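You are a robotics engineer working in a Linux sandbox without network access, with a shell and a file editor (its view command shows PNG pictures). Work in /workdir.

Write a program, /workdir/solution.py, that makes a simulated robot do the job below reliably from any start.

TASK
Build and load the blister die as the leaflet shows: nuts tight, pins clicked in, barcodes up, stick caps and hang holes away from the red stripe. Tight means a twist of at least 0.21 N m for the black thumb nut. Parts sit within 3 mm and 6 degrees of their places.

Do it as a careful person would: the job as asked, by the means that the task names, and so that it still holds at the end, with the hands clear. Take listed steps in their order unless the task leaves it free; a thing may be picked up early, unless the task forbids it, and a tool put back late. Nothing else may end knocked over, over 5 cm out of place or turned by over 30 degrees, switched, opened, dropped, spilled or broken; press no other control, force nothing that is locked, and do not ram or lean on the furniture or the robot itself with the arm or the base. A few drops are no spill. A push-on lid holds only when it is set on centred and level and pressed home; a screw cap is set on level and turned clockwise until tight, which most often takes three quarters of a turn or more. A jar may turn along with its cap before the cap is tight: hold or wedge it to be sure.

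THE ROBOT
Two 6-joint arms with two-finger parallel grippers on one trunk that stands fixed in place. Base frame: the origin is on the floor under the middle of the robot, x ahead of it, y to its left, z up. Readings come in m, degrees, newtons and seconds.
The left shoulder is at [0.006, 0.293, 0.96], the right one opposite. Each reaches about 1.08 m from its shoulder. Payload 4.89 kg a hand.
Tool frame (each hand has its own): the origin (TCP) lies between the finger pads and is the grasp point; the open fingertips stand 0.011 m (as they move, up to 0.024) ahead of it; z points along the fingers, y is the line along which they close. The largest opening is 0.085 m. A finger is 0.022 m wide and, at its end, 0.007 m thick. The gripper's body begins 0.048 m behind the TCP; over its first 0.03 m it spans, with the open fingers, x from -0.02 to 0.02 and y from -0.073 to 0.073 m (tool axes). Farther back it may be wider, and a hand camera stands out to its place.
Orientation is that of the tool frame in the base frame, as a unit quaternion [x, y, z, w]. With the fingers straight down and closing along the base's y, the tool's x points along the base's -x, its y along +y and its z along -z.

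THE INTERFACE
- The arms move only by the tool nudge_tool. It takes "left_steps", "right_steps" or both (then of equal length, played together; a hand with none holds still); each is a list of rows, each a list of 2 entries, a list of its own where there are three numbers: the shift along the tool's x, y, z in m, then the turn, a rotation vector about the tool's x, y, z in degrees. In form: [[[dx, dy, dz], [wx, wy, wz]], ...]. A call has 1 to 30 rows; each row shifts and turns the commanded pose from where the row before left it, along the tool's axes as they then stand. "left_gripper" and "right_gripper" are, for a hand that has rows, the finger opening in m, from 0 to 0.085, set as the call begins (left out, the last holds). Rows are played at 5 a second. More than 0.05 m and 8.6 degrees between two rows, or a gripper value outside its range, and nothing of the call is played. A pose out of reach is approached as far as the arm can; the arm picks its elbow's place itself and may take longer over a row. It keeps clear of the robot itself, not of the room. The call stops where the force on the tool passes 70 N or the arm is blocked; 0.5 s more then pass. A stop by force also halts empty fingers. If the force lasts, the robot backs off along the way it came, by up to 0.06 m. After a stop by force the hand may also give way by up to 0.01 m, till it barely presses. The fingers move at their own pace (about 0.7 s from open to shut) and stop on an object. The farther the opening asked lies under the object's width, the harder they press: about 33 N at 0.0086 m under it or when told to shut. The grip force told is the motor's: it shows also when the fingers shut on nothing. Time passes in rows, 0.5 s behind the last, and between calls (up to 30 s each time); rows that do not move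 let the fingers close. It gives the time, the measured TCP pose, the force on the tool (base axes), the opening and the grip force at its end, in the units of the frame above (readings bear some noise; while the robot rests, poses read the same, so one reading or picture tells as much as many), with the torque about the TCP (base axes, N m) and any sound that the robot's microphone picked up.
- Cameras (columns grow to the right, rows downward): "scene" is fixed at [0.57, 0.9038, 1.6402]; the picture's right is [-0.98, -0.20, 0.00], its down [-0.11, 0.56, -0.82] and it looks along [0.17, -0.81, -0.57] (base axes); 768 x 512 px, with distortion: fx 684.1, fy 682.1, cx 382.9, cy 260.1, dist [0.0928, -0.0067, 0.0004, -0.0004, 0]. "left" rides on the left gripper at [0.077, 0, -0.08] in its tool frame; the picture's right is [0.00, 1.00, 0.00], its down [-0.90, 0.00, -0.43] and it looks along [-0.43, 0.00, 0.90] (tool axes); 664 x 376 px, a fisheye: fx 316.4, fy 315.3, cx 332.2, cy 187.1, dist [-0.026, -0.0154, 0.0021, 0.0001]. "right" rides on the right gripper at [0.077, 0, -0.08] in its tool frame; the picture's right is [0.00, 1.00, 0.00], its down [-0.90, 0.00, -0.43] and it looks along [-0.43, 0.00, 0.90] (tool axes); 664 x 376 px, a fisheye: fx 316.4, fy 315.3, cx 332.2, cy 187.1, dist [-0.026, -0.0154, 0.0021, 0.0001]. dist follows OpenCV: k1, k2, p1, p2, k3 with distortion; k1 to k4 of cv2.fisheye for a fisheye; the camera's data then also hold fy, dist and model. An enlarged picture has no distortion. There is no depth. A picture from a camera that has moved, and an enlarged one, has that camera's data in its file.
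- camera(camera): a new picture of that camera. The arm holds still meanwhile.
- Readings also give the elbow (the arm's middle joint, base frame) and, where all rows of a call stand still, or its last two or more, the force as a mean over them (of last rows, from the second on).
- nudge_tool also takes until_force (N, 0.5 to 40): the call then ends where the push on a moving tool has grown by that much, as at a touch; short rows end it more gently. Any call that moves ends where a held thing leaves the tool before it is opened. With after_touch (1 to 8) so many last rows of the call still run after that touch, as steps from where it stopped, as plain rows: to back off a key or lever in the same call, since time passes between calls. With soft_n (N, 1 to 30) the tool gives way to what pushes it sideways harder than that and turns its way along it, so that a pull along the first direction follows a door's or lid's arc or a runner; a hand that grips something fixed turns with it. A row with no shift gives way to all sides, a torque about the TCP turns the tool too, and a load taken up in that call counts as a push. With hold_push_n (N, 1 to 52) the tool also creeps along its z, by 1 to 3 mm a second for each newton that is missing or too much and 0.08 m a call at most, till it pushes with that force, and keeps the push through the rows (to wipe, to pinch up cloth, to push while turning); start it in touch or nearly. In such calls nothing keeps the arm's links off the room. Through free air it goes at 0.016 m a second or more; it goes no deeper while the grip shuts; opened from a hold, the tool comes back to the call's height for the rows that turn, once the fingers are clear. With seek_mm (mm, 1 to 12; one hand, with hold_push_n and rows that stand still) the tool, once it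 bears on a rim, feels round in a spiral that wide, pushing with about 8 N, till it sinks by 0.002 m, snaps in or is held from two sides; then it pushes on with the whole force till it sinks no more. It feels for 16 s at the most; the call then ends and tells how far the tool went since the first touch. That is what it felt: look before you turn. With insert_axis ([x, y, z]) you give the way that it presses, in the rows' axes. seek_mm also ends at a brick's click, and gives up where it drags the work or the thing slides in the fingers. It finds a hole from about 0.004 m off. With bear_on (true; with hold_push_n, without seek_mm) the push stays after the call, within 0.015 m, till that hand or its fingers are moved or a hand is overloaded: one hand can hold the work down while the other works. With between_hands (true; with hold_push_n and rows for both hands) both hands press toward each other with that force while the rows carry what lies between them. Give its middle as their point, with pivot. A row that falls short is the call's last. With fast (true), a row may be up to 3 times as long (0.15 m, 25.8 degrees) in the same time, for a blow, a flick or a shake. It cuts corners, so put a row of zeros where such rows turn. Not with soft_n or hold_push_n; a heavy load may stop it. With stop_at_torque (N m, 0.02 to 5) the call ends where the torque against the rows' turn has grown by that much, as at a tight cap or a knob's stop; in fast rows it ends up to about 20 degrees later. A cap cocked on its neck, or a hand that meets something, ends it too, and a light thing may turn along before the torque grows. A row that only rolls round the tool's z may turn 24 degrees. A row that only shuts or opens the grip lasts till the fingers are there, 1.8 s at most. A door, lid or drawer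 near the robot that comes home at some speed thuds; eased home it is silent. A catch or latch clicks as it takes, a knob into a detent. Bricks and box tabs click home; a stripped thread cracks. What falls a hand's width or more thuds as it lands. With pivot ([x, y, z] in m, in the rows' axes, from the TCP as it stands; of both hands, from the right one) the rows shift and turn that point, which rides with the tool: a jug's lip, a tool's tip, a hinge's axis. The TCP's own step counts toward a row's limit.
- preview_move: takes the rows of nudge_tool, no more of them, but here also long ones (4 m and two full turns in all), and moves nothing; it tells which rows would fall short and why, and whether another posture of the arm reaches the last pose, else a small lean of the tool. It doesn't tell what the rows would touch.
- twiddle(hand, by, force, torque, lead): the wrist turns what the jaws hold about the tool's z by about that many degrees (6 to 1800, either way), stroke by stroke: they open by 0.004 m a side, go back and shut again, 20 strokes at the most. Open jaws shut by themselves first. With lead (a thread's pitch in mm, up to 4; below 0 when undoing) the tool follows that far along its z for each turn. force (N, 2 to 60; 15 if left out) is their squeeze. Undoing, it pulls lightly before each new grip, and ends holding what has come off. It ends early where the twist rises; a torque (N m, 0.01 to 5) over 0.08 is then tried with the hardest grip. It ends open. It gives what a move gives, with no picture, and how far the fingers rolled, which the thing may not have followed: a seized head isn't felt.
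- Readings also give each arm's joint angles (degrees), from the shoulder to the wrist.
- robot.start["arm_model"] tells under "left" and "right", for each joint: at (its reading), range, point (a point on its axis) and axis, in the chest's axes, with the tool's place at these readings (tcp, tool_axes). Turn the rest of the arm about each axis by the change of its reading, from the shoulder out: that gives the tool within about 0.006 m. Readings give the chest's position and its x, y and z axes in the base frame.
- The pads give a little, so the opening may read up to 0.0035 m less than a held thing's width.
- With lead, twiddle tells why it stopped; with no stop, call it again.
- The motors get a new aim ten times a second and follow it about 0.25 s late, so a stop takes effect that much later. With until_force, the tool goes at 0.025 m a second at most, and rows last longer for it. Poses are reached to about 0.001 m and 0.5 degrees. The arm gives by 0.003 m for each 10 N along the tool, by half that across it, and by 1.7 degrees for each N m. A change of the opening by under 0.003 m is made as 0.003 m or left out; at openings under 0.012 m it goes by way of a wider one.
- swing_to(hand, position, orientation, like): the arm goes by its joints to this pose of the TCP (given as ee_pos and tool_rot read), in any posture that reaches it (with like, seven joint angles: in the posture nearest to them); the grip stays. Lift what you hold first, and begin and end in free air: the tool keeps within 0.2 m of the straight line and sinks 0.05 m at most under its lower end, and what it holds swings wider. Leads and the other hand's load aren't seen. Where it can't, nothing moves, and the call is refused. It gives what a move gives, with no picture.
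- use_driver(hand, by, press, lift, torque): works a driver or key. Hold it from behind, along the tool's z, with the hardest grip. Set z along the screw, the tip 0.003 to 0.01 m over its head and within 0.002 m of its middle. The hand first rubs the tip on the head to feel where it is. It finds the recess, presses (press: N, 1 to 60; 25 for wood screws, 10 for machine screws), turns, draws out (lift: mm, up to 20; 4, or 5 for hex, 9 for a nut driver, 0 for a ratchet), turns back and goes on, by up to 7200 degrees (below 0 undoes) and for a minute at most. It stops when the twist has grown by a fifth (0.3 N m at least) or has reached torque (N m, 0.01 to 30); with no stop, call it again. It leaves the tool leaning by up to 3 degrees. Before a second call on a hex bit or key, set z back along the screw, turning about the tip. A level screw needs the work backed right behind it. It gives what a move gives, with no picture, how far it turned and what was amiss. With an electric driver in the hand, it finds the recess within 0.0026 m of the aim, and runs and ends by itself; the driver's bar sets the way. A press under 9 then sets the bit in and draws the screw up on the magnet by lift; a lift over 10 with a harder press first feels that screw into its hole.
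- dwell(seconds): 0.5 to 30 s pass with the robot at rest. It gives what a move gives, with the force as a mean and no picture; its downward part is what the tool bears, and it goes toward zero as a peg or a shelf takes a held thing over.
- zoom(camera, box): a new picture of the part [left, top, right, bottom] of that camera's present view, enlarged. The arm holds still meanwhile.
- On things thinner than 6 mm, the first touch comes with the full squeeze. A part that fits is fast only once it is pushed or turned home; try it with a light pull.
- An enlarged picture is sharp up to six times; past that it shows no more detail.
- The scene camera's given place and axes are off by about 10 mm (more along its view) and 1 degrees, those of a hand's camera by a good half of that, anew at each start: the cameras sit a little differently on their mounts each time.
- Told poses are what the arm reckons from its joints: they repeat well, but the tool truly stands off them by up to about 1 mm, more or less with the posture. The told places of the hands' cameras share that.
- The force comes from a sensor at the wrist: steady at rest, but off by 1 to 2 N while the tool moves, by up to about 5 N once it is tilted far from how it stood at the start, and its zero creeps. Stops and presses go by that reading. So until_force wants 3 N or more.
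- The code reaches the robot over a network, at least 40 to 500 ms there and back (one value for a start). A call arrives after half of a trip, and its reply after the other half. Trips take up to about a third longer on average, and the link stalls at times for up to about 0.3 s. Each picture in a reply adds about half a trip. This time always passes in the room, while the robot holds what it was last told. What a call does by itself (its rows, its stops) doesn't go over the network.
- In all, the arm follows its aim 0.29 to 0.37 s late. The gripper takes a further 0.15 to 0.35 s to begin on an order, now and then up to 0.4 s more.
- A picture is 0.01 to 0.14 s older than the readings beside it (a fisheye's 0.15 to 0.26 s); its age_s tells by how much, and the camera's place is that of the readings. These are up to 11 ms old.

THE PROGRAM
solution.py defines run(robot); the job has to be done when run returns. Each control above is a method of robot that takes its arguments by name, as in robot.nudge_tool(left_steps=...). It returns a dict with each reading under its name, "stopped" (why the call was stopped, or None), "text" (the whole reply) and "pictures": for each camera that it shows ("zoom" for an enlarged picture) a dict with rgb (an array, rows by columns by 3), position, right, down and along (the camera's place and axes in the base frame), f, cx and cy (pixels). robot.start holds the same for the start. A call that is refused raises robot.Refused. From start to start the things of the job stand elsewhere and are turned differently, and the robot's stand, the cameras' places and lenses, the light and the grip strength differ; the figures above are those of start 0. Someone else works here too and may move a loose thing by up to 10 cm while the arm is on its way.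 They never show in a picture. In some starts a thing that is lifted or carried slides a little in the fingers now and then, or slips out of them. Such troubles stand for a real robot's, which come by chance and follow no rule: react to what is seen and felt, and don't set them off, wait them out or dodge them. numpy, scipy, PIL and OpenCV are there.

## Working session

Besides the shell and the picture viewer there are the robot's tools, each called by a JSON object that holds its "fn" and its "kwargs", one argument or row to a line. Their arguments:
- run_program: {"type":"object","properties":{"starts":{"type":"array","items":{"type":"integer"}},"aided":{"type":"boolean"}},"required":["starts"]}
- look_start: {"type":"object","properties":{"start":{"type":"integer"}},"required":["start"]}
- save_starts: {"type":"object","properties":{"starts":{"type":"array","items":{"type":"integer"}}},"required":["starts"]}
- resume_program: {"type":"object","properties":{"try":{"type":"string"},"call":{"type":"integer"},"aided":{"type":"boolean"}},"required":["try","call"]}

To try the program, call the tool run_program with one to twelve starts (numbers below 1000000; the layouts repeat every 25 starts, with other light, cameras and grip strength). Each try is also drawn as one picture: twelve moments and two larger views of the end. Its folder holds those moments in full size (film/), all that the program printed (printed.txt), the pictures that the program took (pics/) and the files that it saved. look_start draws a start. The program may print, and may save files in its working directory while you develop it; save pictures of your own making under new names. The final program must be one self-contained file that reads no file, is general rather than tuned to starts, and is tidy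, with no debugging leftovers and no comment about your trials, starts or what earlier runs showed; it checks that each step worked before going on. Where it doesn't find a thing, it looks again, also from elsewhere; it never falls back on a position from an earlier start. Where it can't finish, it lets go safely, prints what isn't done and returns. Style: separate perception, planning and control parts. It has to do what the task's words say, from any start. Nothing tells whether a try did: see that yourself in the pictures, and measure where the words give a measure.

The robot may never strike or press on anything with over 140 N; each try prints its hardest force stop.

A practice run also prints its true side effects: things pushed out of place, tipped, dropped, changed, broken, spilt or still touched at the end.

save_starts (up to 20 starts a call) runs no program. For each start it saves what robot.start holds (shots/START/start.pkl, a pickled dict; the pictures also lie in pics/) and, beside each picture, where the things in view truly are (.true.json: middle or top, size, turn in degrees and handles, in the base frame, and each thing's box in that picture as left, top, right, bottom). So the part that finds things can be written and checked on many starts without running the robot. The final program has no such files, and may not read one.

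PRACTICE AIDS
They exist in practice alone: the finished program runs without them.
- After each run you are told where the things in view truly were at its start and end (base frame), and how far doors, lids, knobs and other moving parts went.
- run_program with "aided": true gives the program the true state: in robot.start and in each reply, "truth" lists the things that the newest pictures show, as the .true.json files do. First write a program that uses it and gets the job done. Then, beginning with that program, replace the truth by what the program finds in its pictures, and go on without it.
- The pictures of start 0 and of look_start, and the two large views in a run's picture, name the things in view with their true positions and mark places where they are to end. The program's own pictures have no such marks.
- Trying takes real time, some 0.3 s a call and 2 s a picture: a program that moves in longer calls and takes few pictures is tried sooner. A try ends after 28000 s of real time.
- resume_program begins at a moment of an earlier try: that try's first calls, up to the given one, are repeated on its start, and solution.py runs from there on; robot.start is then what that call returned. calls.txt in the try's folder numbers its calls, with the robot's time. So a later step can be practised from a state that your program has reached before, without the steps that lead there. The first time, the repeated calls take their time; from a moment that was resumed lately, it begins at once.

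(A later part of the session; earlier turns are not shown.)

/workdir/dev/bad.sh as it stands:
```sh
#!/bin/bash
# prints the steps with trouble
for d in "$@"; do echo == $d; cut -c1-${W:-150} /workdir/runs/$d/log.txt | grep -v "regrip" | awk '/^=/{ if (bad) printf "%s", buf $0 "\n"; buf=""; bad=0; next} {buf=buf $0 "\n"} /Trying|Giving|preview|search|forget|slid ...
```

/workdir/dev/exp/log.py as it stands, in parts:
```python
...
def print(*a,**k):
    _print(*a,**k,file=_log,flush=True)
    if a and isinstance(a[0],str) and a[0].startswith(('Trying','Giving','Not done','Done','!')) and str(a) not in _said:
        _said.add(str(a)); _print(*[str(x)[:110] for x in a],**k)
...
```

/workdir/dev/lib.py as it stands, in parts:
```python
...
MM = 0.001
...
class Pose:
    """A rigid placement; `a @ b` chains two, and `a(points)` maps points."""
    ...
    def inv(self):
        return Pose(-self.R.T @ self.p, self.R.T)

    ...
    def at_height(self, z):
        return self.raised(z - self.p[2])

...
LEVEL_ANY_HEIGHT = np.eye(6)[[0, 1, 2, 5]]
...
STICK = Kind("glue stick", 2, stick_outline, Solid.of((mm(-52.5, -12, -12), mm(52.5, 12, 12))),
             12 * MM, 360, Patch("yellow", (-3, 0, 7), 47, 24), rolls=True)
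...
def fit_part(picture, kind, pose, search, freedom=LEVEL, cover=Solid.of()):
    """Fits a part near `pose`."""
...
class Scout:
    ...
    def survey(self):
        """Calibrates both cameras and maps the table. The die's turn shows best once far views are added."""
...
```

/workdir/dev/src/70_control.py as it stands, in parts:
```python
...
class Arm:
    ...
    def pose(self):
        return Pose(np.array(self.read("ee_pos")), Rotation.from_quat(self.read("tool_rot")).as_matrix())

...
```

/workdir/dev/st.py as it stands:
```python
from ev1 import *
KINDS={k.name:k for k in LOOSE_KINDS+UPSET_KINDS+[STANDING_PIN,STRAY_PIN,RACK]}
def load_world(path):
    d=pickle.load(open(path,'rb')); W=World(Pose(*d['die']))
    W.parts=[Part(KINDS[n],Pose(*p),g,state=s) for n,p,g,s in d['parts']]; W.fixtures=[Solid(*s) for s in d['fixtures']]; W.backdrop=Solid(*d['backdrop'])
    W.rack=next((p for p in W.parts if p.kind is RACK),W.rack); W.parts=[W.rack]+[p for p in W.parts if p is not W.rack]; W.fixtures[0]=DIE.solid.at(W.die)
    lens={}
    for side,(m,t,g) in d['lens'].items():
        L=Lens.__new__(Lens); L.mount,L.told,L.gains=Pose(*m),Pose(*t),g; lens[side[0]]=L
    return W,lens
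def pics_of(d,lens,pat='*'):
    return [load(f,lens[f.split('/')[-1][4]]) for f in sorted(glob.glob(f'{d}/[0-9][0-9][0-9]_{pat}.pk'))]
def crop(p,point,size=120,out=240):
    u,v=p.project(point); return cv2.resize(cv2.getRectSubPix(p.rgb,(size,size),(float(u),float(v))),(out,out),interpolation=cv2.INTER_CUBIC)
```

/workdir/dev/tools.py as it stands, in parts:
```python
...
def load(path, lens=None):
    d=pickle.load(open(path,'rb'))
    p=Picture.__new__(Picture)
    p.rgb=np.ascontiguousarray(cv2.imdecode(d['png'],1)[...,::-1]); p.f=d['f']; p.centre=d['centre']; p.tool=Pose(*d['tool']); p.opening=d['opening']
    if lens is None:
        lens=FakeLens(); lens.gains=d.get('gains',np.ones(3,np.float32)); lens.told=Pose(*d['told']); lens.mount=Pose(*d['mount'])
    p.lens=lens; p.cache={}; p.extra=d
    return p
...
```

{"fn": "run_program", "kwargs": {
  "starts": [313,316,308,311,314,318,321,322,324,300]
}}

```text
start 313: the program ran to its end; ended at 1345 s after 898 calls; force stops 0; side effects: none; picture: runs/035_start313/film.png
truly, at the start (base frame, m): nest board middle [0.862, 0.141, 0.765], turned -100.0 degrees; riser bar middle [0.649, 0.167, 0.752], turned 5.0 degrees; trial blister middle [0.664, -0.415, 0.755], turned -76.0 degrees; trial glue stick middle [0.677, -0.74, 0.752], turned 38.0 degrees; trial card middle [0.853, -0.403, 0.758], turned -80.0 degrees; riser bar middle [0.701, 0.025, 0.752], turned -5.0 degrees; trial blister middle [0.629, -0.551, 0.755], turned 164.0 degrees; trial glue stick middle [0.797, -0.641, 0.752], turned -19.0 degrees; trial card middle [0.821, -0.517, 0.758], turned -77.0 degrees; guide pin middle [0.913, -0.142, 0.746], turned 60.0 degrees; guide pin middle [0.601, -0.003, 0.746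], turned 72.0 degrees; guide pin middle [0.933, -0.035, 0.746], turned -101.0 degrees; guide pin middle [0.917, -0.271, 0.746], turned -85.0 degrees; guide pin middle [0.711, -0.519, 0.746], turned -83.0 degrees; guide pin middle [0.851, -0.055, 0.746], turned 80.0 degrees; black thumb nut middle [0.705, 0.154, 0.748], turned 136.0 degrees
truly, at the end (base frame, m): nest board middle [0.812, -0.2, 0.781], turned -90.0 degrees; riser bar middle [0.805, -0.304, 0.764], turned -90.0 degrees; trial blister middle [0.806, -0.236, 0.772], turned -90.0 degrees; trial glue stick middle [0.806, -0.164, 0.772], turned -90.0 degrees; trial card middle [0.806, -0.235, 0.788], turned -90.0 degrees; riser bar middle [0.806, -0.096, 0.764], turned -90.0 degrees; trial blister middle [0.805, -0.164, 0.772], turned -90.0 degrees; trial glue stick middle [0.806, -0.236, 0.772], turned -90.0 degrees; trial card middle [0.805, -0.164, 0.788], turned -90.0 degrees; guide pin middle [0.761, -0.2, 0.792], turned -173.0 degrees; guide pin middle [0.761, -0.271, 0.792], turned 125.0 degrees; guide pin middle [0.762, -0.128, 0.793], turned 122.0 degrees; guide pin middle [0.888, -0.164, 0.792], turned 75.0 degrees; guide pin middle [0.888, -0.236, 0.792], turned -4.0 degrees; guide pin middle [0.851, -0.2, 0.792], turned 177.0 degrees; black thumb nut middle [0.805, -0.304, 0.794], turned 103.0 degrees
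Done: the die is built and loaded.

start 316: the program ran to its end; ended at 1534 s after 1055 calls; force stops 0; side effects: none; picture: runs/035_start316/film.png
truly, at the start (base frame, m): nest board middle [0.949, 0.133, 0.765], turned -74.0 degrees; riser bar middle [0.681, 0.115, 0.752], turned -17.0 degrees; trial blister middle [0.741, -0.394, 0.755], turned -85.0 degrees; trial glue stick middle [0.738, -0.551, 0.752], turned 106.0 degrees; trial card middle [0.903, -0.406, 0.758], turned -88.0 degrees; riser bar middle [0.756, 0.134, 0.752], turned 5.0 degrees; trial blister middle [0.733, -0.467, 0.755], turned -90.0 degrees; trial glue stick middle [0.707, -0.687, 0.752], turned 134.0 degrees; trial card middle [0.991, -0.546, 0.758], turned -92.0 degrees; guide pin middle [0.688, 0.012, 0.746], turned -1.0 degrees; guide pin middle [0.734, -0.28, 0.746], turned 140.0 degrees; guide pin middle [0.748, -0.076, 0.746], turned -52.0 degrees; guide pin middle [0.64, -0.185, 0.746], turned 129.0 degrees; guide pin middle [0.779, -0.336, 0.746], turned -2.0 degrees; guide pin middle [0.982, -0.483, 0.746], turned 126.0 degrees; black thumb nut middle [0.818, -0.053, 0.748], turned 47.0 degrees
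truly, at the end (base frame, m): nest board middle [0.861, -0.201, 0.781], turned -90.0 degrees; riser bar middle [0.855, -0.304, 0.764], turned -90.0 degrees; trial blister middle [0.854, -0.237, 0.772], turned -90.0 degrees; trial glue stick middle [0.857, -0.164, 0.772], turned -91.0 degrees; trial card middle [0.854, -0.237, 0.788], turned -90.0 degrees; riser bar middle [0.855, -0.096, 0.764], turned -90.0 degrees; trial blister middle [0.855, -0.164, 0.772], turned -90.0 degrees; trial glue stick middle [0.854, -0.237, 0.772], turned -90.0 degrees; trial card middle [0.854, -0.165, 0.788], turned -90.0 degrees; guide pin middle [0.936, -0.236, 0.792], turned 89.0 degrees; guide pin middle [0.81, -0.272, 0.792], turned 52.0 degrees; guide pin middle [0.9, -0.201, 0.792], turned 163.0 degrees; guide pin middle [0.936, -0.165, 0.792], turned 139.0 degrees; guide pin middle [0.81, -0.201, 0.792], turned 118.0 degrees; guide pin middle [0.809, -0.129, 0.792], turned 125.0 degrees; black thumb nut middle [0.855, -0.096, 0.794], turned -46.0 degrees
Done: the die is built and loaded.

start 308: the program ran to its end; ended at 1352 s after 1004 calls; force stops 0; side effects: none; picture: runs/035_start308/film.png
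truly, at the start (base frame, m): nest board middle [0.874, 0.121, 0.765], turned -78.0 degrees; riser bar middle [0.628, 0.157, 0.752], turned 1.0 degrees; trial blister middle [0.686, -0.392, 0.755], turned -95.0 degrees; trial glue stick middle [0.824, -0.635, 0.752], turned 159.0 degrees; trial card middle [0.867, -0.437, 0.758], turned -105.0 degrees; riser bar middle [0.677, 0.189, 0.752], turned 179.0 degrees; trial blister middle [0.638, -0.519, 0.755], turned -26.0 degrees; trial glue stick middle [0.653, -0.646, 0.752], turned 111.0 degrees; trial card middle [0.953, -0.542, 0.758], turned -96.0 degrees; guide pin middle [0.579, 0.15, 0.746], turned -66.0 degrees; guide pin middle [0.947, -0.34, 0.746], turned 31.0 degrees; guide pin middle [0.983, -0.132, 0.746], turned -87.0 degrees; guide pin middle [0.714, -0.225, 0.746], turned 97.0 degrees; guide pin middle [0.78, -0.535, 0.746], turned -10.0 degrees; guide pin middle [0.922, -0.215, 0.746], turned -145.0 degrees; black thumb nut middle [0.724, -0.047, 0.748], turned -11.0 degrees
truly, at the end (base frame, m): nest board middle [0.811, -0.2, 0.781], turned -90.0 degrees; riser bar middle [0.805, -0.095, 0.764], turned -90.0 degrees; trial blister middle [0.805, -0.236, 0.772], turned -90.0 degrees; trial glue stick middle [0.806, -0.235, 0.772], turned -90.0 degrees; trial card middle [0.805, -0.235, 0.788], turned -90.0 degrees; riser bar middle [0.806, -0.304, 0.764], turned 90.0 degrees; trial blister middle [0.805, -0.163, 0.772], turned -90.0 degrees; trial glue stick middle [0.806, -0.163, 0.772], turned -90.0 degrees; trial card middle [0.805, -0.163, 0.788], turned -90.0 degrees; guide pin middle [0.887, -0.235, 0.792], turned 152.0 degrees; guide pin middle [0.887, -0.164, 0.793], turned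 126.0 degrees; guide pin middle [0.76, -0.128, 0.792], turned 77.0 degrees; guide pin middle [0.761, -0.271, 0.792], turned -142.0 degrees; guide pin middle [0.76, -0.2, 0.792], turned 24.0 degrees; guide pin middle [0.85, -0.199, 0.792], turned 64.0 degrees; black thumb nut middle [0.805, -0.096, 0.794], turned -72.0 degrees
Trying again: the right arm was stopped in row 4 (right hand): the held thing left the tool; the commanded pose is now the m
Done: the die is built and loaded.

start 311: the program ran to its end; ended at 1293 s after 920 calls; force stops 0; side effects: none; picture: runs/035_start311/film.png
truly, at the start (base frame, m): nest board middle [0.894, 0.079, 0.765], turned -87.0 degrees; riser bar middle [0.633, -0.039, 0.752], turned 27.0 degrees; trial blister middle [0.734, -0.418, 0.755], turned -85.0 degrees; trial glue stick middle [0.715, -0.627, 0.752], turned 108.0 degrees; trial card middle [0.914, -0.387, 0.758], turned -58.0 degrees; riser bar middle [0.703, 0.153, 0.752], turned 12.0 degrees; trial blister middle [0.667, -0.515, 0.755], turned -76.0 degrees; trial glue stick middle [0.72, -0.78, 0.752], turned -8.0 degrees; trial card middle [0.869, -0.534, 0.758], turned -68.0 degrees; guide pin middle [0.583, 0.133, 0.746], turned 10.0 degrees; guide pin middle [0.989, -0.206, 0.746], turned -165.0 degrees; guide pin middle [0.712, -0.311, 0.746], turned 156.0 degrees; guide pin middle [0.927, -0.228, 0.746], turned 5.0 degrees; guide pin middle [0.736, -0.1, 0.746], turned -92.0 degrees; guide pin middle [0.593, -0.182, 0.746], turned 155.0 degrees; black thumb nut middle [0.966, -0.08, 0.748], turned 73.0 degrees
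truly, at the end (base frame, m): nest board middle [0.811, -0.251, 0.781], turned -90.0 degrees; riser bar middle [0.805, -0.146, 0.764], turned 90.0 degrees; trial blister middle [0.806, -0.286, 0.772], turned -90.0 degrees; trial glue stick middle [0.805, -0.215, 0.772], turned -89.0 degrees; trial card middle [0.804, -0.215, 0.788], turned -90.0 degrees; riser bar middle [0.806, -0.354, 0.764], turned -90.0 degrees; trial blister middle [0.806, -0.216, 0.772], turned -90.0 degrees; trial glue stick middle [0.806, -0.287, 0.772], turned -90.0 degrees; trial card middle [0.805, -0.287, 0.788], turned -90.0 degrees; guide pin middle [0.76, -0.323, 0.792], turned 65.0 degrees; guide pin middle [0.85, -0.251, 0.792], turned 127.0 degrees; guide pin middle [0.76, -0.251, 0.792], turned 148.0 degrees; guide pin middle [0.887, -0.286, 0.793], turned -162.0 degrees; guide pin middle [0.887, -0.215, 0.792], turned 113.0 degrees; guide pin middle [0.76, -0.179, 0.792], turned -120.0 degrees; black thumb nut middle [0.805, -0.146, 0.794], turned 71.0 degrees
Done: the die is built and loaded.

start 314: the program ran to its end; ended at 1416 s after 966 calls; force stops 0; side effects: none; picture: runs/035_start314/film.png
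truly, at the start (base frame, m): nest board middle [0.855, 0.101, 0.765], turned -86.0 degrees; riser bar middle [0.668, 0.11, 0.752], turned 169.0 degrees; trial blister middle [0.737, -0.551, 0.755], turned -64.0 degrees; trial glue stick middle [0.794, -0.704, 0.752], turned 46.0 degrees; trial card middle [0.907, -0.461, 0.758], turned -111.0 degrees; riser bar middle [0.715, -0.057, 0.752], turned 7.0 degrees; trial blister middle [0.652, -0.753, 0.755], turned -74.0 degrees; trial glue stick middle [0.899, -0.722, 0.752], turned -174.0 degrees; trial card middle [0.937, -0.59, 0.758], turned -105.0 degrees; guide pin middle [0.646, -0.026, 0.746], turned -43.0 degrees; guide pin middle [0.648, -0.396, 0.746], turned 55.0 degrees; guide pin middle [0.885, -0.38, 0.746], turned -127.0 degrees; guide pin middle [0.599, -0.352, 0.746], turned 1.0 degrees; guide pin middle [0.903, -0.073, 0.746], turned 80.0 degrees; guide pin middle [0.769, -0.125, 0.746], turned 91.0 degrees; black thumb nut middle [0.707, -0.306, 0.748], turned 63.0 degrees
truly, at the end (base frame, m): nest board middle [0.811, -0.251, 0.781], turned -90.0 degrees; riser bar middle [0.805, -0.355, 0.764], turned 90.0 degrees; trial blister middle [0.806, -0.287, 0.772], turned -90.0 degrees; trial glue stick middle [0.805, -0.216, 0.772], turned -90.0 degrees; trial card middle [0.805, -0.215, 0.788], turned -90.0 degrees; riser bar middle [0.806, -0.146, 0.764], turned -90.0 degrees; trial blister middle [0.805, -0.215, 0.772], turned -90.0 degrees; trial glue stick middle [0.803, -0.288, 0.772], turned -89.0 degrees; trial card middle [0.805, -0.288, 0.788], turned -90.0 degrees; guide pin middle [0.886, -0.215, 0.792], turned 174.0 degrees; guide pin middle [0.76, -0.179, 0.792], turned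 -7.0 degrees; guide pin middle [0.76, -0.323, 0.792], turned 78.0 degrees; guide pin middle [0.85, -0.251, 0.792], turned -171.0 degrees; guide pin middle [0.887, -0.286, 0.792], turned 153.0 degrees; guide pin middle [0.76, -0.251, 0.792], turned 117.0 degrees; black thumb nut middle [0.805, -0.146, 0.794], turned 83.0 degrees
Trying again: the right arm was stopped in row 10 (right hand): the held thing left the tool; the commanded pose is now the 
Done: the die is built and loaded.

start 318: the program ran to its end; ended at 1517 s after 1022 calls; force stops 0; side effects: none; picture: runs/035_start318/film.png
truly, at the start (base frame, m): nest board middle [1.007, 0.114, 0.765], turned -95.0 degrees; riser bar middle [0.755, 0.174, 0.752], turned 4.0 degrees; trial blister middle [0.811, -0.413, 0.755], turned -70.0 degrees; trial glue stick middle [0.914, -0.647, 0.752], turned 110.0 degrees; trial card middle [0.979, -0.383, 0.758], turned -127.0 degrees; riser bar middle [0.835, 0.111, 0.752], turned -18.0 degrees; trial blister middle [0.803, -0.602, 0.755], turned -11.0 degrees; trial glue stick middle [0.71, -0.657, 0.752], turned -13.0 degrees; trial card middle [0.955, -0.56, 0.758], turned -91.0 degrees; guide pin middle [0.815, -0.324, 0.746], turned -14.0 degrees; guide pin middle [0.7, -0.412, 0.746], turned 57.0 degrees; guide pin middle [1.05, -0.161, 0.746], turned 106.0 degrees; guide pin middle [0.836, 0.002, 0.746], turned -83.0 degrees; guide pin middle [0.814, -0.236, 0.746], turned -85.0 degrees; guide pin middle [0.695, -0.258, 0.746], turned -6.0 degrees; black thumb nut middle [0.759, -0.054, 0.748], turned 175.0 degrees
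truly, at the end (base frame, m): nest board middle [0.912, -0.201, 0.781], turned -90.0 degrees; riser bar middle [0.905, -0.304, 0.764], turned -90.0 degrees; trial blister middle [0.906, -0.237, 0.772], turned -90.0 degrees; trial glue stick middle [0.904, -0.165, 0.772], turned -90.0 degrees; trial card middle [0.904, -0.165, 0.788], turned -90.0 degrees; riser bar middle [0.906, -0.096, 0.764], turned -90.0 degrees; trial blister middle [0.906, -0.165, 0.772], turned 90.0 degrees; trial glue stick middle [0.906, -0.237, 0.772], turned -90.0 degrees; trial card middle [0.906, -0.237, 0.788], turned -90.0 degrees; guide pin middle [0.861, -0.129, 0.792], turned 125.0 degrees; guide pin middle [0.988, -0.165, 0.793], turned 116.0 degrees; guide pin middle [0.951, -0.201, 0.793], turned 68.0 degrees; guide pin middle [0.861, -0.201, 0.792], turned 176.0 degrees; guide pin middle [0.988, -0.237, 0.792], turned -67.0 degrees; guide pin middle [0.861, -0.272, 0.792], turned -162.0 degrees; black thumb nut middle [0.905, -0.304, 0.794], turned 162.0 degrees
Done: the die is built and loaded.

start 321: the program ran to its end; ended at 1420 s after 1024 calls; force stops 0; side effects: none; picture: runs/035_start321/film.png
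truly, at the start (base frame, m): nest board middle [0.89, 0.151, 0.765], turned -79.0 degrees; riser bar middle [0.672, 0.066, 0.752], turned 33.0 degrees; trial blister middle [0.728, -0.432, 0.755], turned -159.0 degrees; trial glue stick middle [0.718, -0.544, 0.752], turned -98.0 degrees; trial card middle [0.868, -0.405, 0.758], turned -92.0 degrees; riser bar middle [0.75, 0.13, 0.752], turned 0.0 degrees; trial blister middle [0.886, -0.658, 0.755], turned -88.0 degrees; trial glue stick middle [0.745, -0.607, 0.752], turned 83.0 degrees; trial card middle [0.98, -0.525, 0.758], turned -86.0 degrees; guide pin middle [0.924, -0.064, 0.746], turned -19.0 degrees; guide pin middle [0.974, -0.066, 0.746], turned -50.0 degrees; guide pin middle [1.0, -0.335, 0.746], turned -89.0 degrees; guide pin middle [0.83, -0.485, 0.746], turned -19.0 degrees; guide pin middle [0.656, -0.183, 0.746], turned -95.0 degrees; guide pin middle [0.762, -0.25, 0.746], turned -73.0 degrees; black thumb nut middle [0.8, -0.034, 0.748], turned 162.0 degrees
truly, at the end (base frame, m): nest board middle [0.861, -0.199, 0.781], turned -90.0 degrees; riser bar middle [0.855, -0.096, 0.764], turned 90.0 degrees; trial blister middle [0.855, -0.164, 0.772], turned -90.0 degrees; trial glue stick middle [0.856, -0.235, 0.772], turned -90.0 degrees; trial card middle [0.854, -0.236, 0.788], turned -90.0 degrees; riser bar middle [0.855, -0.304, 0.764], turned -90.0 degrees; trial blister middle [0.855, -0.236, 0.772], turned -90.0 degrees; trial glue stick middle [0.854, -0.164, 0.772], turned -89.0 degrees; trial card middle [0.855, -0.164, 0.788], turned -91.0 degrees; guide pin middle [0.809, -0.271, 0.793], turned -140.0 degrees; guide pin middle [0.809, -0.199, 0.792], turned 114.0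 degrees; guide pin middle [0.81, -0.128, 0.792], turned 78.0 degrees; guide pin middle [0.936, -0.236, 0.793], turned 113.0 degrees; guide pin middle [0.937, -0.164, 0.792], turned 176.0 degrees; guide pin middle [0.9, -0.2, 0.792], turned 79.0 degrees; black thumb nut middle [0.855, -0.096, 0.794], turned 122.0 degrees
Done: the die is built and loaded.

start 322: the program ran to its end; ended at 1677 s after 1038 calls; force stops 0; side effects: none; picture: runs/035_start322/film.png
truly, at the start (base frame, m): nest board middle [0.964, 0.096, 0.765], turned -78.0 degrees; riser bar middle [0.707, 0.097, 0.752], turned 1.0 degrees; trial blister middle [0.823, -0.446, 0.755], turned 7.0 degrees; trial glue stick middle [0.686, -0.516, 0.752], turned 179.0 degrees; trial card middle [0.996, -0.349, 0.758], turned -97.0 degrees; riser bar middle [0.793, 0.154, 0.752], turned 7.0 degrees; trial blister middle [0.729, -0.725, 0.755], turned 48.0 degrees; trial glue stick middle [0.891, -0.61, 0.752], turned 71.0 degrees; trial card middle [0.978, -0.488, 0.758], turned -70.0 degrees; guide pin middle [0.67, 0.233, 0.746], turned -54.0 degrees; guide pin middle [1.035, -0.082, 0.746], turned 156.0 degrees; guide pin middle [0.639, -0.275, 0.746], turned -91.0 degrees; guide pin middle [0.663, -0.419, 0.746], turned -37.0 degrees; guide pin middle [0.675, -0.374, 0.746], turned 170.0 degrees; guide pin middle [0.76, -0.208, 0.746], turned -60.0 degrees; black thumb nut middle [0.756, -0.016, 0.748], turned 104.0 degrees
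truly, at the end (base frame, m): nest board middle [0.861, -0.2, 0.781], turned -90.0 degrees; riser bar middle [0.855, -0.304, 0.764], turned -89.0 degrees; trial blister middle [0.854, -0.165, 0.772], turned 90.0 degrees; trial glue stick middle [0.854, -0.238, 0.772], turned -90.0 degrees; trial card middle [0.854, -0.165, 0.788], turned -90.0 degrees; riser bar middle [0.856, -0.096, 0.764], turned -90.0 degrees; trial blister middle [0.855, -0.237, 0.772], turned 90.0 degrees; trial glue stick middle [0.854, -0.164, 0.772], turned -90.0 degrees; trial card middle [0.855, -0.237, 0.788], turned -90.0 degrees; guide pin middle [0.81, -0.129, 0.791], turned -175.0 degrees; guide pin middle [0.811, -0.272, 0.791], turned 113.0 degrees; guide pin middle [0.9, -0.2, 0.792], turned 135.0 degrees; guide pin middle [0.937, -0.236, 0.791], turned 101.0 degrees; guide pin middle [0.937, -0.164, 0.792], turned -82.0 degrees; guide pin middle [0.81, -0.201, 0.792], turned 114.0 degrees; black thumb nut middle [0.855, -0.304, 0.794], turned 66.0 degrees
Trying again: a blister doesn't go into its nest
Done: the die is built and loaded.

start 324: the program ran to its end; ended at 1378 s after 886 calls; force stops 0; side effects: none; picture: runs/035_start324/film.png
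truly, at the start (base frame, m): nest board middle [0.862, 0.068, 0.765], turned -103.0 degrees; riser bar middle [0.652, 0.102, 0.752], turned -4.0 degrees; trial blister middle [0.707, -0.467, 0.755], turned -92.0 degrees; trial glue stick middle [0.735, -0.555, 0.752], turned -133.0 degrees; trial card middle [0.883, -0.488, 0.758], turned -81.0 degrees; riser bar middle [0.714, -0.026, 0.752], turned -6.0 degrees; trial blister middle [0.935, -0.36, 0.755], turned -21.0 degrees; trial glue stick middle [0.648, -0.706, 0.752], turned 135.0 degrees; trial card middle [0.877, -0.619, 0.758], turned -92.0 degrees; guide pin middle [0.657, -0.085, 0.746], turned -113.0 degrees; guide pin middle [0.985, -0.263, 0.746], turned 176.0 degrees; guide pin middle [0.692, -0.329, 0.746], turned -57.0 degrees; guide pin middle [0.717, 0.116, 0.746], turned -122.0 degrees; guide pin middle [0.655, -0.547, 0.746], turned 117.0 degrees; guide pin middle [0.588, -0.462, 0.746], turned 116.0 degrees; black thumb nut middle [0.611, -0.095, 0.748], turned 8.0 degrees
truly, at the end (base frame, m): nest board middle [0.812, -0.25, 0.781], turned -90.0 degrees; riser bar middle [0.806, -0.354, 0.764], turned -90.0 degrees; trial blister middle [0.806, -0.214, 0.772], turned -90.0 degrees; trial glue stick middle [0.806, -0.286, 0.772], turned -90.0 degrees; trial card middle [0.806, -0.215, 0.788], turned -90.0 degrees; riser bar middle [0.806, -0.145, 0.764], turned -90.0 degrees; trial blister middle [0.806, -0.286, 0.772], turned -90.0 degrees; trial glue stick middle [0.807, -0.214, 0.772], turned -89.0 degrees; trial card middle [0.807, -0.286, 0.788], turned -90.0 degrees; guide pin middle [0.761, -0.179, 0.792], turned -166.0 degrees; guide pin middle [0.851, -0.25, 0.792],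 turned 126.0 degrees; guide pin middle [0.888, -0.215, 0.793], turned -134.0 degrees; guide pin middle [0.761, -0.25, 0.792], turned 98.0 degrees; guide pin middle [0.761, -0.322, 0.792], turned 103.0 degrees; guide pin middle [0.888, -0.286, 0.792], turned 103.0 degrees; black thumb nut middle [0.805, -0.354, 0.794], turned -11.0 degrees
Trying again: a nest board has slipped out of the fingers
Trying again: the right arm fell short of its aim
Done: the die is built and loaded.

start 300: the program ran to its end; ended at 1744 s after 1042 calls; force stops 0; side effects: none; picture: runs/035_start300/film.png
truly, at the start (base frame, m): nest board middle [0.942, 0.108, 0.765], turned -98.0 degrees; riser bar middle [0.671, 0.084, 0.752], turned -11.0 degrees; trial blister middle [0.755, -0.412, 0.755], turned -88.0 degrees; trial glue stick middle [0.689, -0.732, 0.752], turned 140.0 degrees; trial card middle [0.982, -0.337, 0.758], turned -78.0 degrees; riser bar middle [0.777, 0.095, 0.752], turned -168.0 degrees; trial blister middle [0.72, -0.588, 0.755], turned 18.0 degrees; trial glue stick middle [0.907, -0.65, 0.752], turned 134.0 degrees; trial card middle [0.919, -0.485, 0.758], turned -62.0 degrees; guide pin middle [0.676, -0.031, 0.746], turned 145.0 degrees; guide pin middle [0.787, -0.331, 0.746], turned 34.0 degrees; guide pin middle [0.647, -0.344, 0.746], turned 108.0 degrees; guide pin middle [0.754, -0.106, 0.746], turned -105.0 degrees; guide pin middle [0.729, -0.065, 0.746], turned 152.0 degrees; guide pin middle [0.994, -0.184, 0.746], turned 170.0 degrees; black thumb nut middle [0.797, -0.015, 0.748], turned 172.0 degrees
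truly, at the end (base frame, m): nest board middle [0.862, -0.2, 0.781], turned -90.0 degrees; riser bar middle [0.854, -0.304, 0.764], turned -90.0 degrees; trial blister middle [0.856, -0.235, 0.772], turned -90.0 degrees; trial glue stick middle [0.855, -0.235, 0.772], turned -90.0 degrees; trial card middle [0.857, -0.164, 0.788], turned -90.0 degrees; riser bar middle [0.854, -0.096, 0.764], turned 90.0 degrees; trial blister middle [0.857, -0.164, 0.772], turned 90.0 degrees; trial glue stick middle [0.859, -0.163, 0.772], turned -90.0 degrees; trial card middle [0.855, -0.235, 0.788], turned -90.0 degrees; guide pin middle [0.938, -0.235, 0.792], turned -127.0 degrees; guide pin middle [0.812, -0.2, 0.792], turned 119.0 degrees; guide pin middle [0.811, -0.271, 0.792], turned 134.0 degrees; guide pin middle [0.811, -0.128, 0.792], turned 64.0 degrees; guide pin middle [0.938, -0.164, 0.792], turned -105.0 degrees; guide pin middle [0.901, -0.2, 0.792], turned 93.0 degrees; black thumb nut middle [0.855, -0.304, 0.794], turned 155.0 degrees
Trying again: the right arm was stopped in row 18 (right hand): the held thing left the tool; the commanded pose is now the 
Trying again: the right arm fell short of its aim
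Trying again: the right arm was stopped in row 2 (right hand): the held thing left the tool; the commanded pose is now the m
Done: the die is built and loaded.
```

View /workdir/runs/035_start300/film.png

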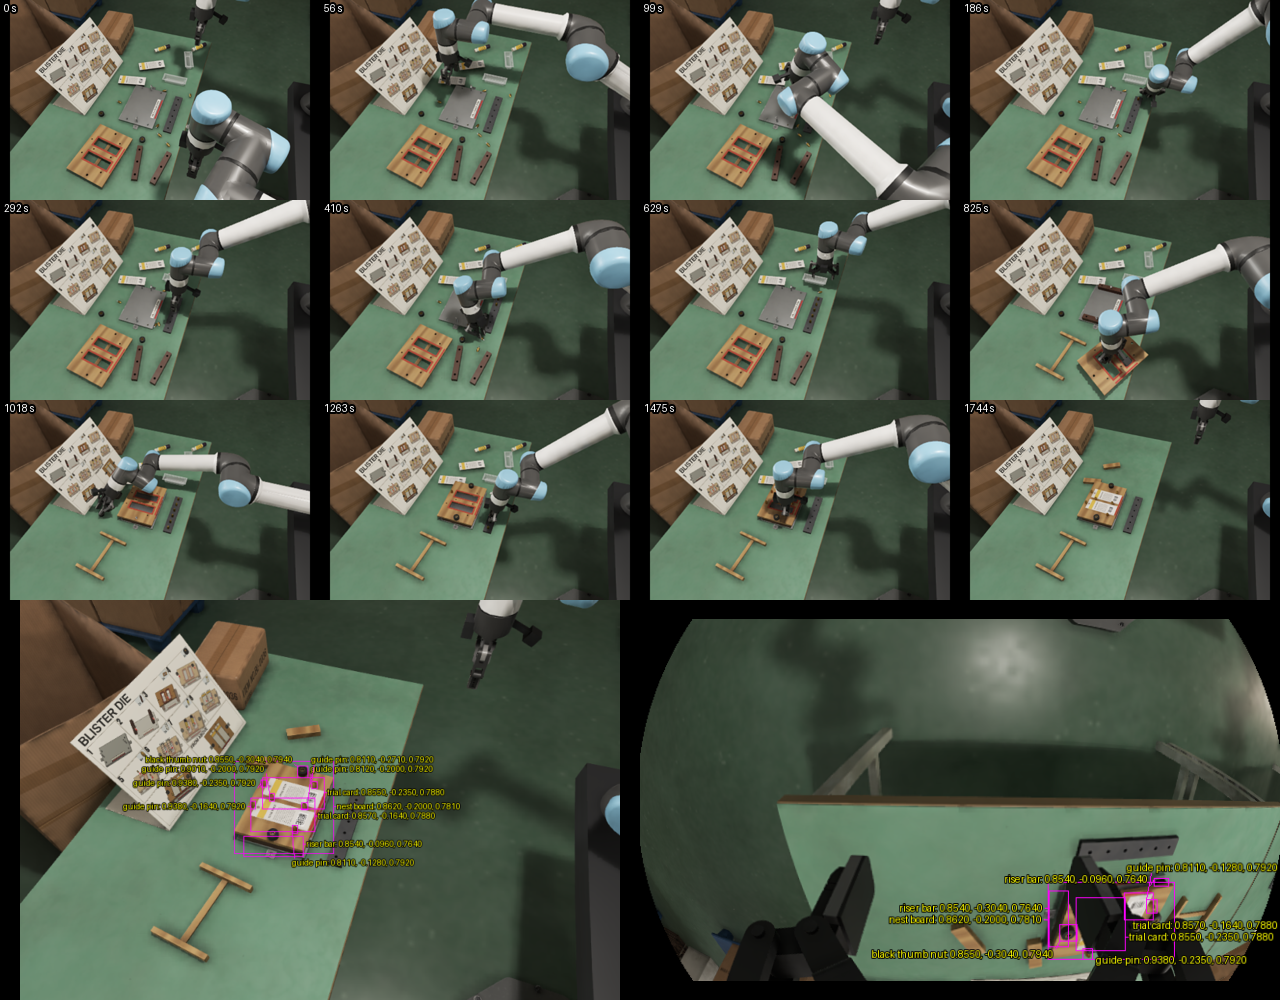

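```bash
cd /workdir/dev; cat > t30.py <<'EOF'
from st import *
import re,sys
allv=[]
for d in sorted(glob.glob('/workdir/runs/03[1-5]_*')):
    try: W,lens=load_world(d+'/survey.st')
    except Exception as e: continue
    out=[]; last=None
    for l in open(d+'/log.txt'):
        if m:=re.match(r'  seen (\d+) glue',l): last=int(m[1])
        if l.startswith('= load_stick True'):
            f=glob.glob(f'{d}/{last:03d}_*.pk')[0]; p=load(f,lens['r']); pose=Pose(*p.extra['pose'])
            P=pose.at_height(0.772); fit=fit_part(p,STICK,P,6*MM); fz=fit_part(p,STICK,P,6*MM,LEVEL_ANY_HEIGHT)
            o=(P.inv@fit.pose).p*1000; allv.append(o[0])
            out.append(f"[{fit.pose.p[0]:.4f} {fit.pose.p[1]:.4f}] {o[0]:5.1f} {o[1]:4.1f} s{fit.share:.2f} z{(fz.pose.p[2]-0.752)*1000:.1f}")
    if '035' in d or '-a' in sys.argv: print(d[-12:],*out)
print(len(allv),np.mean(allv),np.std(allv),np.sort(np.round(allv,1)))
EOF
python t30.py
```

```text
035_start300 [0.8546 -0.2335]  -0.5  0.5 s0.88 z15.3 [0.8578 -0.1619]   2.7  0.5 s0.85 z14.5
035_start308 [0.8074 -0.2345]   0.8  1.0 s0.71 z13.1 [0.8075 -0.1633]   1.2  0.6 s0.73 z13.3
035_start311 [0.8068 -0.2873]   1.0 -0.3 s0.77 z14.0 [0.8062 -0.2156]   0.7 -0.2 s0.80 z13.4
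035_start313 [0.8059 -0.2363]   0.7 -0.2 s0.70 z12.4 [0.8050 -0.1643]  -0.2  0.2 s0.73 z11.6
035_start314 [0.8032 -0.2877]  -1.4 -0.5 s0.79 z14.2 [0.8043 -0.2164]  -0.1 -0.8 s0.73 z14.0
035_start316 [0.8549 -0.2372]  -0.2 -0.1 s0.74 z11.8 [0.8572 -0.1641]   2.0  1.4 s0.77 z11.6
035_start318 [0.9064 -0.2368]   0.6 -0.1 s0.75 z13.0 [0.9043 -0.1655]  -1.4 -0.4 s0.77 z12.9
035_start321 [0.8559 -0.2357]   0.9  0.1 s0.84 z13.7 [0.8544 -0.1638]  -1.0  0.4 s0.76 z13.1
035_start322 [0.8544 -0.2392]  -0.8 -1.5 s0.78 z13.4 [0.8534 -0.1652]  -1.6  0.9 s0.74 z10.9
035_start324 [0.8071 -0.2859]   0.3  0.7 s0.78 z13.1 [0.8080 -0.2138]   1.2  1.2 s0.75 z12.8
71 0.3214557019623266 0.9266911901191713 [-1.8 -1.6 -1.6 -1.6 -1.4 -1.4 -1.3 -1.  -0.8 -0.8 -0.7 -0.7 -0.6 -0.6 -0.5 -0.4 -0.4 -0.4 -0.3 -0.2 -0.2 -0.1 -0.1  0.   0.2  0.2  0.2  0.3  0.3  0.4  0.4  0.4  0.5  0.5  0.5  0.5  0.6  0.6  0.6
  0.6  0.7  0.7  0.7  0.7  0.7  0.7  0.7  0.8  0.8  0.8  0.9  0.9  0.9  1.   1.   1.   1.   1.   1.1  1.1  1.2  1.2  1.2  1.2  1.3  1.5  1.6  1.6  1.7  2.   2.7]
```

```bash
cd /workdir/dev; X="^  seen\|^  rack\|draw_up" N=34 W=140 ./bad.sh 035_start300 035_start324 035_start322; grep -H "forget.* held" /workdir/runs/035_*/log.txt | cut -c15-110; python t26.py | grep 035; grep -h "^  board" /workdir/runs/035_*/log.txt
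```

```text
== 035_start300
take guide pin right t=230.2 pic=36 at [-121.  133.   -6.] yaw 152 lean 20 w 11.8 cost 0.2+0.8 
  feel t=233.2 d=[-0.8 -0.1  1.3] r=[-0.2 -0.4 -0.2] w=17.6 g=0.1 F=[ 0.6 -0.3  0.4]
  shut w=12.0 g=31.4
    [242.9] w=0.0 g=22.5 ['stopped in row 18 (right hand): the held thing left the tool
  move trouble the right arm was stopped in row 18 (right hand): the held thing left the tool
Trying again: the right arm was stopped in row 18 (right hand): the held thing left the tool
recover right [-164.   25.   69.] load False
  forget guide pin held [-146.   19.   50.] pic 36
  examine [-91.  86.  -8.] pic 39
  pin_at [-92.  89.  -6.] [-0.22 -0.97  0.07] guide pin
  scan guide pin True pic 43 288.2
  forget guide pin loose [-100.   99.   -6.] pic 45
  examine [-106.   80.   -8.] pic 46
  pin_at [-106.   80.   -6.] [-0.52  0.85 -0.04] guide pin
  scan guide pin True pic 50 321.2
  take: plan anew 321.2 50
take guide pin right t=339.8 pic=52 at [-101.   73.   -6.] yaw 123 lean 0 w 27.2 cost 3.8+0.6 
  feel t=342.4 d=[ 0.6 -0.3  0.9] r=[ 0.  -0.1 -0.1] w=33.6 g=0.1 F=[ 0.2 -0.2  2. ]
  shut w=27.2 g=32.1
lay down at [-150.  200.   -6.]
  feel t=358.1 d=[ 0.2 -0.7  0.2] r=[ 0.2 -0.2 -0.3] w=27.2 g=31.9 F=[ 0.  -0.1  0.6]
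take guide pin right t=378.2 pic=54 at [-90.  97.  -6.] yaw -102 lean 0 w 27.2 cost 4.2+1.8 
  feel t=381.1 d=[ 0.  -0.1  1.1] r=[0.  0.2 0.1] w=33.6 g=0.2 F=[-0.1 -0.2  0.8]
  shut w=27.2 g=31.8
lay down at [-150.  150.   -6.]
  feel t=397.8 d=[-0.6 -0.3  0.1] r=[ 0.3  0.1 -0.4] w=27.2 g=31.7 F=[0.2 0.5 0.7]
take guide pin right t=414.6 pic=56 at [-150.  151.   -6.] yaw -29 lean 20 w 11.8 cost 0.2+0.8 
  feel t=417.6 d=[-0.2 -0.1  1.3] r=[-0.  -0.3  0.2] w=17.6 g=0.0 F=[0.4 0.7 2.5]
  shut w=11.5 g=32.3
  feel t=433.8 d=[ 0.5  0.7 -0.1] r=[-0.2 -0.3 -0. ] w=11.5 g=32.2 F=[-0.3 -1.6 -1.5]
= rack_pins True 438.8 pic 57
  forget guide pin loose [-150.  200.   -6.] pic 63
  examine [-144.  209.   -8.] pic 64
  pin_at [-144.  208.   -6.] [ 0.03  1.   -0.01] guide pin
== 035_start324
take nest board right t=501.4 pic=68 at [ 51. 320.  18.] yaw -13 lean 20 w 35.6 cost 1.0+1.5 
  feel t=503.7 d=[ 0.  -0.3  0.6] r=[-0.1 -0.   0. ] w=42.1 g=0.0 F=[-0.6 -0.6  2. ]
  shut w=34.7 g=39.8
    [507.7] w=23.9 g=0.1 ['stopped in row 4 (right hand): the held thing left the tool
Trying again: a nest board has slipped out of the fingers
recover right [ 56. 318.  95.] load False
  forget nest board held [ 51. 319.  77.] pic 68
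  add nest board [ 50. 322.  18.] -13 pic 69
  scan nest board True pic 69 522.3
take nest board right t=538.5 pic=71 at [ 50. 321.  18.] yaw -13 lean 20 w 35.6 cost 1.0+1.5 
  feel t=540.9 d=[-0.  -0.3 -0.1] r=[ 0.  -0.2  0.3] w=41.6 g=0.0 F=[-0.6 -0.5  1.5]
  shut w=34.7 g=39.8
  feel t=556.3 d=[ 0.9  0.3 23.8] r=[0.1 0.1 0. ] w=34.7 g=39.6 F=[-0.6 -0.2  1.6]
    [562.7] w=34.7 g=40.1 ['the right tool went since the first touch: [-0.001, -0.0011, -0.021]', 'stopped in row 3 (right hand): it sank a
  seek t=562.7 d=[-0.5 -1.   1.1] r=[ 0.6 -0.1  0.1] w=34.7 g=40.1 F=[ 0.4 -0.3  0.4]
  feel t=563.8 d=[-0.  -0.9  1.1] r=[ 0.3 -0.2  0.1] w=34.7 g=39.7 F=[-3.5 -1.8  1.6]
= set_board True 568.7 pic 73
  move trouble the right arm fell short of its aim [12.8  4.7  1.1] [ 0.1  0.  -1.5] 722.7
Trying again: the right arm fell short of its aim
recover right [-233.  381.   74.]  False
take thumb nut right t=736.0 pic=79 at [-220.  385.    4.] yaw 54 lean 0 w 28.0 cost 0.0+0.0 
  feel t=738.5 d=[ 0.6 -0.1 -0.3] r=[ 0.4  0.2 -0. ] w=34.0 g=0.1 F=[ 0.7 -0.6  0.7]
  feel t=754.0 d=[-1.2  0.   2.2] r=[-0.1 -0.2 -0.5] w=27.6 g=39.7 F=[-0.3 -0.7  0.7]
  feel t=767.8 d=[ 0.1 -0.3 -0.1] r=[0.3 0.1 0.2] w=34.5 g=0.1 F=[ 0.6 -0.3  0.3]
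  board 3 [ 0.2 -0.4 34. ] [ 0.  0. -0.]
= screw_on_nut True 903.8 pic 83
== 035_start322
take guide pin right t=228.9 pic=36 at [-98.  -2.  -6.] yaw -63 lean 0 w 25.6 cost 4.9+0.5 
  feel t=231.5 d=[-0.7 -0.2  0.8] r=[ 0.   0.  -0.4] w=31.6 g=0.1 F=[0.5 0.1 0.8]
  shut w=11.5 g=35.4
lay down at [-150. -200.   -6.]
  feel t=243.9 d=[-0.1  0.2  0.2] r=[ 0.1 -0.1  0.1] w=11.5 g=35.8 F=[ 0.1 -0.1  1.4]
  forget guide pin loose [-150. -200.   -6.] pic 37
  examine [-157. -205.   -8.] pic 38
  pin_at [-156. -203.   -5.] [ 0.01 -1.   -0.04] guide pin
  scan guide pin True pic 42 278.9
  take: plan anew 278.9 42
take guide pin right t=294.5 pic=44 at [-189.  438.   -6.] yaw -54 lean 20 w 11.8 cost 0.2+0.5 
  feel t=297.5 d=[-0.5 -0.3  1. ] r=[ 0.2 -0.5  0.1] w=17.0 g=0.0 F=[-0.1  0.3  1.4]
  shut w=12.1 g=35.8
  feel t=313.8 d=[0.1 0.9 0.7] r=[-0.3 -0.  -0. ] w=12.1 g=35.8 F=[2.5 3.8 0.6]
= rack_pins True 318.8 pic 45
take guide pin right t=436.6 pic=56 at [185. 116.  -6.] yaw 157 lean 28 w 22.3 cost 5.7+0.9 
  feel t=439.3 d=[ 0.1 -0.1  0.8] r=[-0.2  0.   0.3] w=27.9 g=0.0 F=[0.8 1.1 3.1]
  shut w=12.1 g=35.5
lay down at [-150.  175.   -6.]
  feel t=456.1 d=[ 0.1 -0.4 -0.1] r=[-0.1  0.2 -0. ] w=12.1 g=35.4 F=[-0.1  0.4  1.7]
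  forget guide pin loose [-150.  175.   -6.] pic 57
  examine [-155.  175.   -8.] pic 58
  pin_at [-156.  175.   -5.] [-0.74 -0.67  0.04] guide pin
  scan guide pin True pic 62 489.2
  take: plan anew 489.2 62
take guide pin right t=500.9 pic=64 at [-150.  182.   -6.] yaw -138 lean 16 w 11.8 cost 0.0+0.1 
  feel t=503.9 d=[-0.5  0.4  1.3] r=[ 0.2  0.1 -0.4] w=18.0 g=0.1 F=[0.5 0.3 1.7]
  shut w=11.5 g=36.3
  inward lift [-161.  172.   29.] [-125.  172.   74.]
  feel t=521.2 d=[ 0.3 -0.3  0.4] r=[ 0.2 -0.2  0.2] w=11.5 g=35.7 F=[2.8 3.8 0.6]
= rack_pins True 525.8 pic 65
take blister right t=1437.9 pic=120 at [ -32. -246.   19.] yaw 97 lean 0 w 50.0 cost 0.0+0.4 
  feel t=1440.7 d=[ 0.3  0.7 -0.3] r=[-0.1  0.2  0.1] w=56.4 g=0.2 F=[ 0.7 -0.3  0. ]
    [1442.8] w=49.9 g=1.6 ['stopped in row 1 (right hand): the held thing left the tool
035_start300/log.txt:  forget guide pin held [-146.   19.   50.] pic 36
035_start300/log.txt:  forget blister held [-101. -212.   33.] pic 135
035_start308/log.txt:  forget thumb nut held [-116.  155.   68.] pic 82
035_start314/log.txt:  forget thumb nut held [-91.  94.  72.] pic 70
035_start324/log.txt:  forget nest board held [ 51. 319.  77.] pic 68
  board 3 [ 0.4  0.5 34. ] [0. 0. 0.]
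  board 3 [-0.2  0.5 34. ] [0.  0.  0.2]
  board 3 [-0.7 -0.5 34. ] [0.  0.  0.2]
  board 3 [ 0.1  0.3 34. ] [0. 0. 0.]
  board 3 [-0.6 -0.8 34. ] [0.  0.  0.2]
  board 3 [-0.9 -0.5 34. ] [0. 0. 0.]
  board 2 [ 0.4 -0.5 34. ] [0. 0. 0.]
  board 3 [-0.6  0.6 34. ] [ 0.   0.  -0.4]
  board 3 [-0.4 -0.1 34. ] [0.  0.  0.3]
  board 3 [ 0.2 -0.4 34. ] [ 0.  0. -0.]
```

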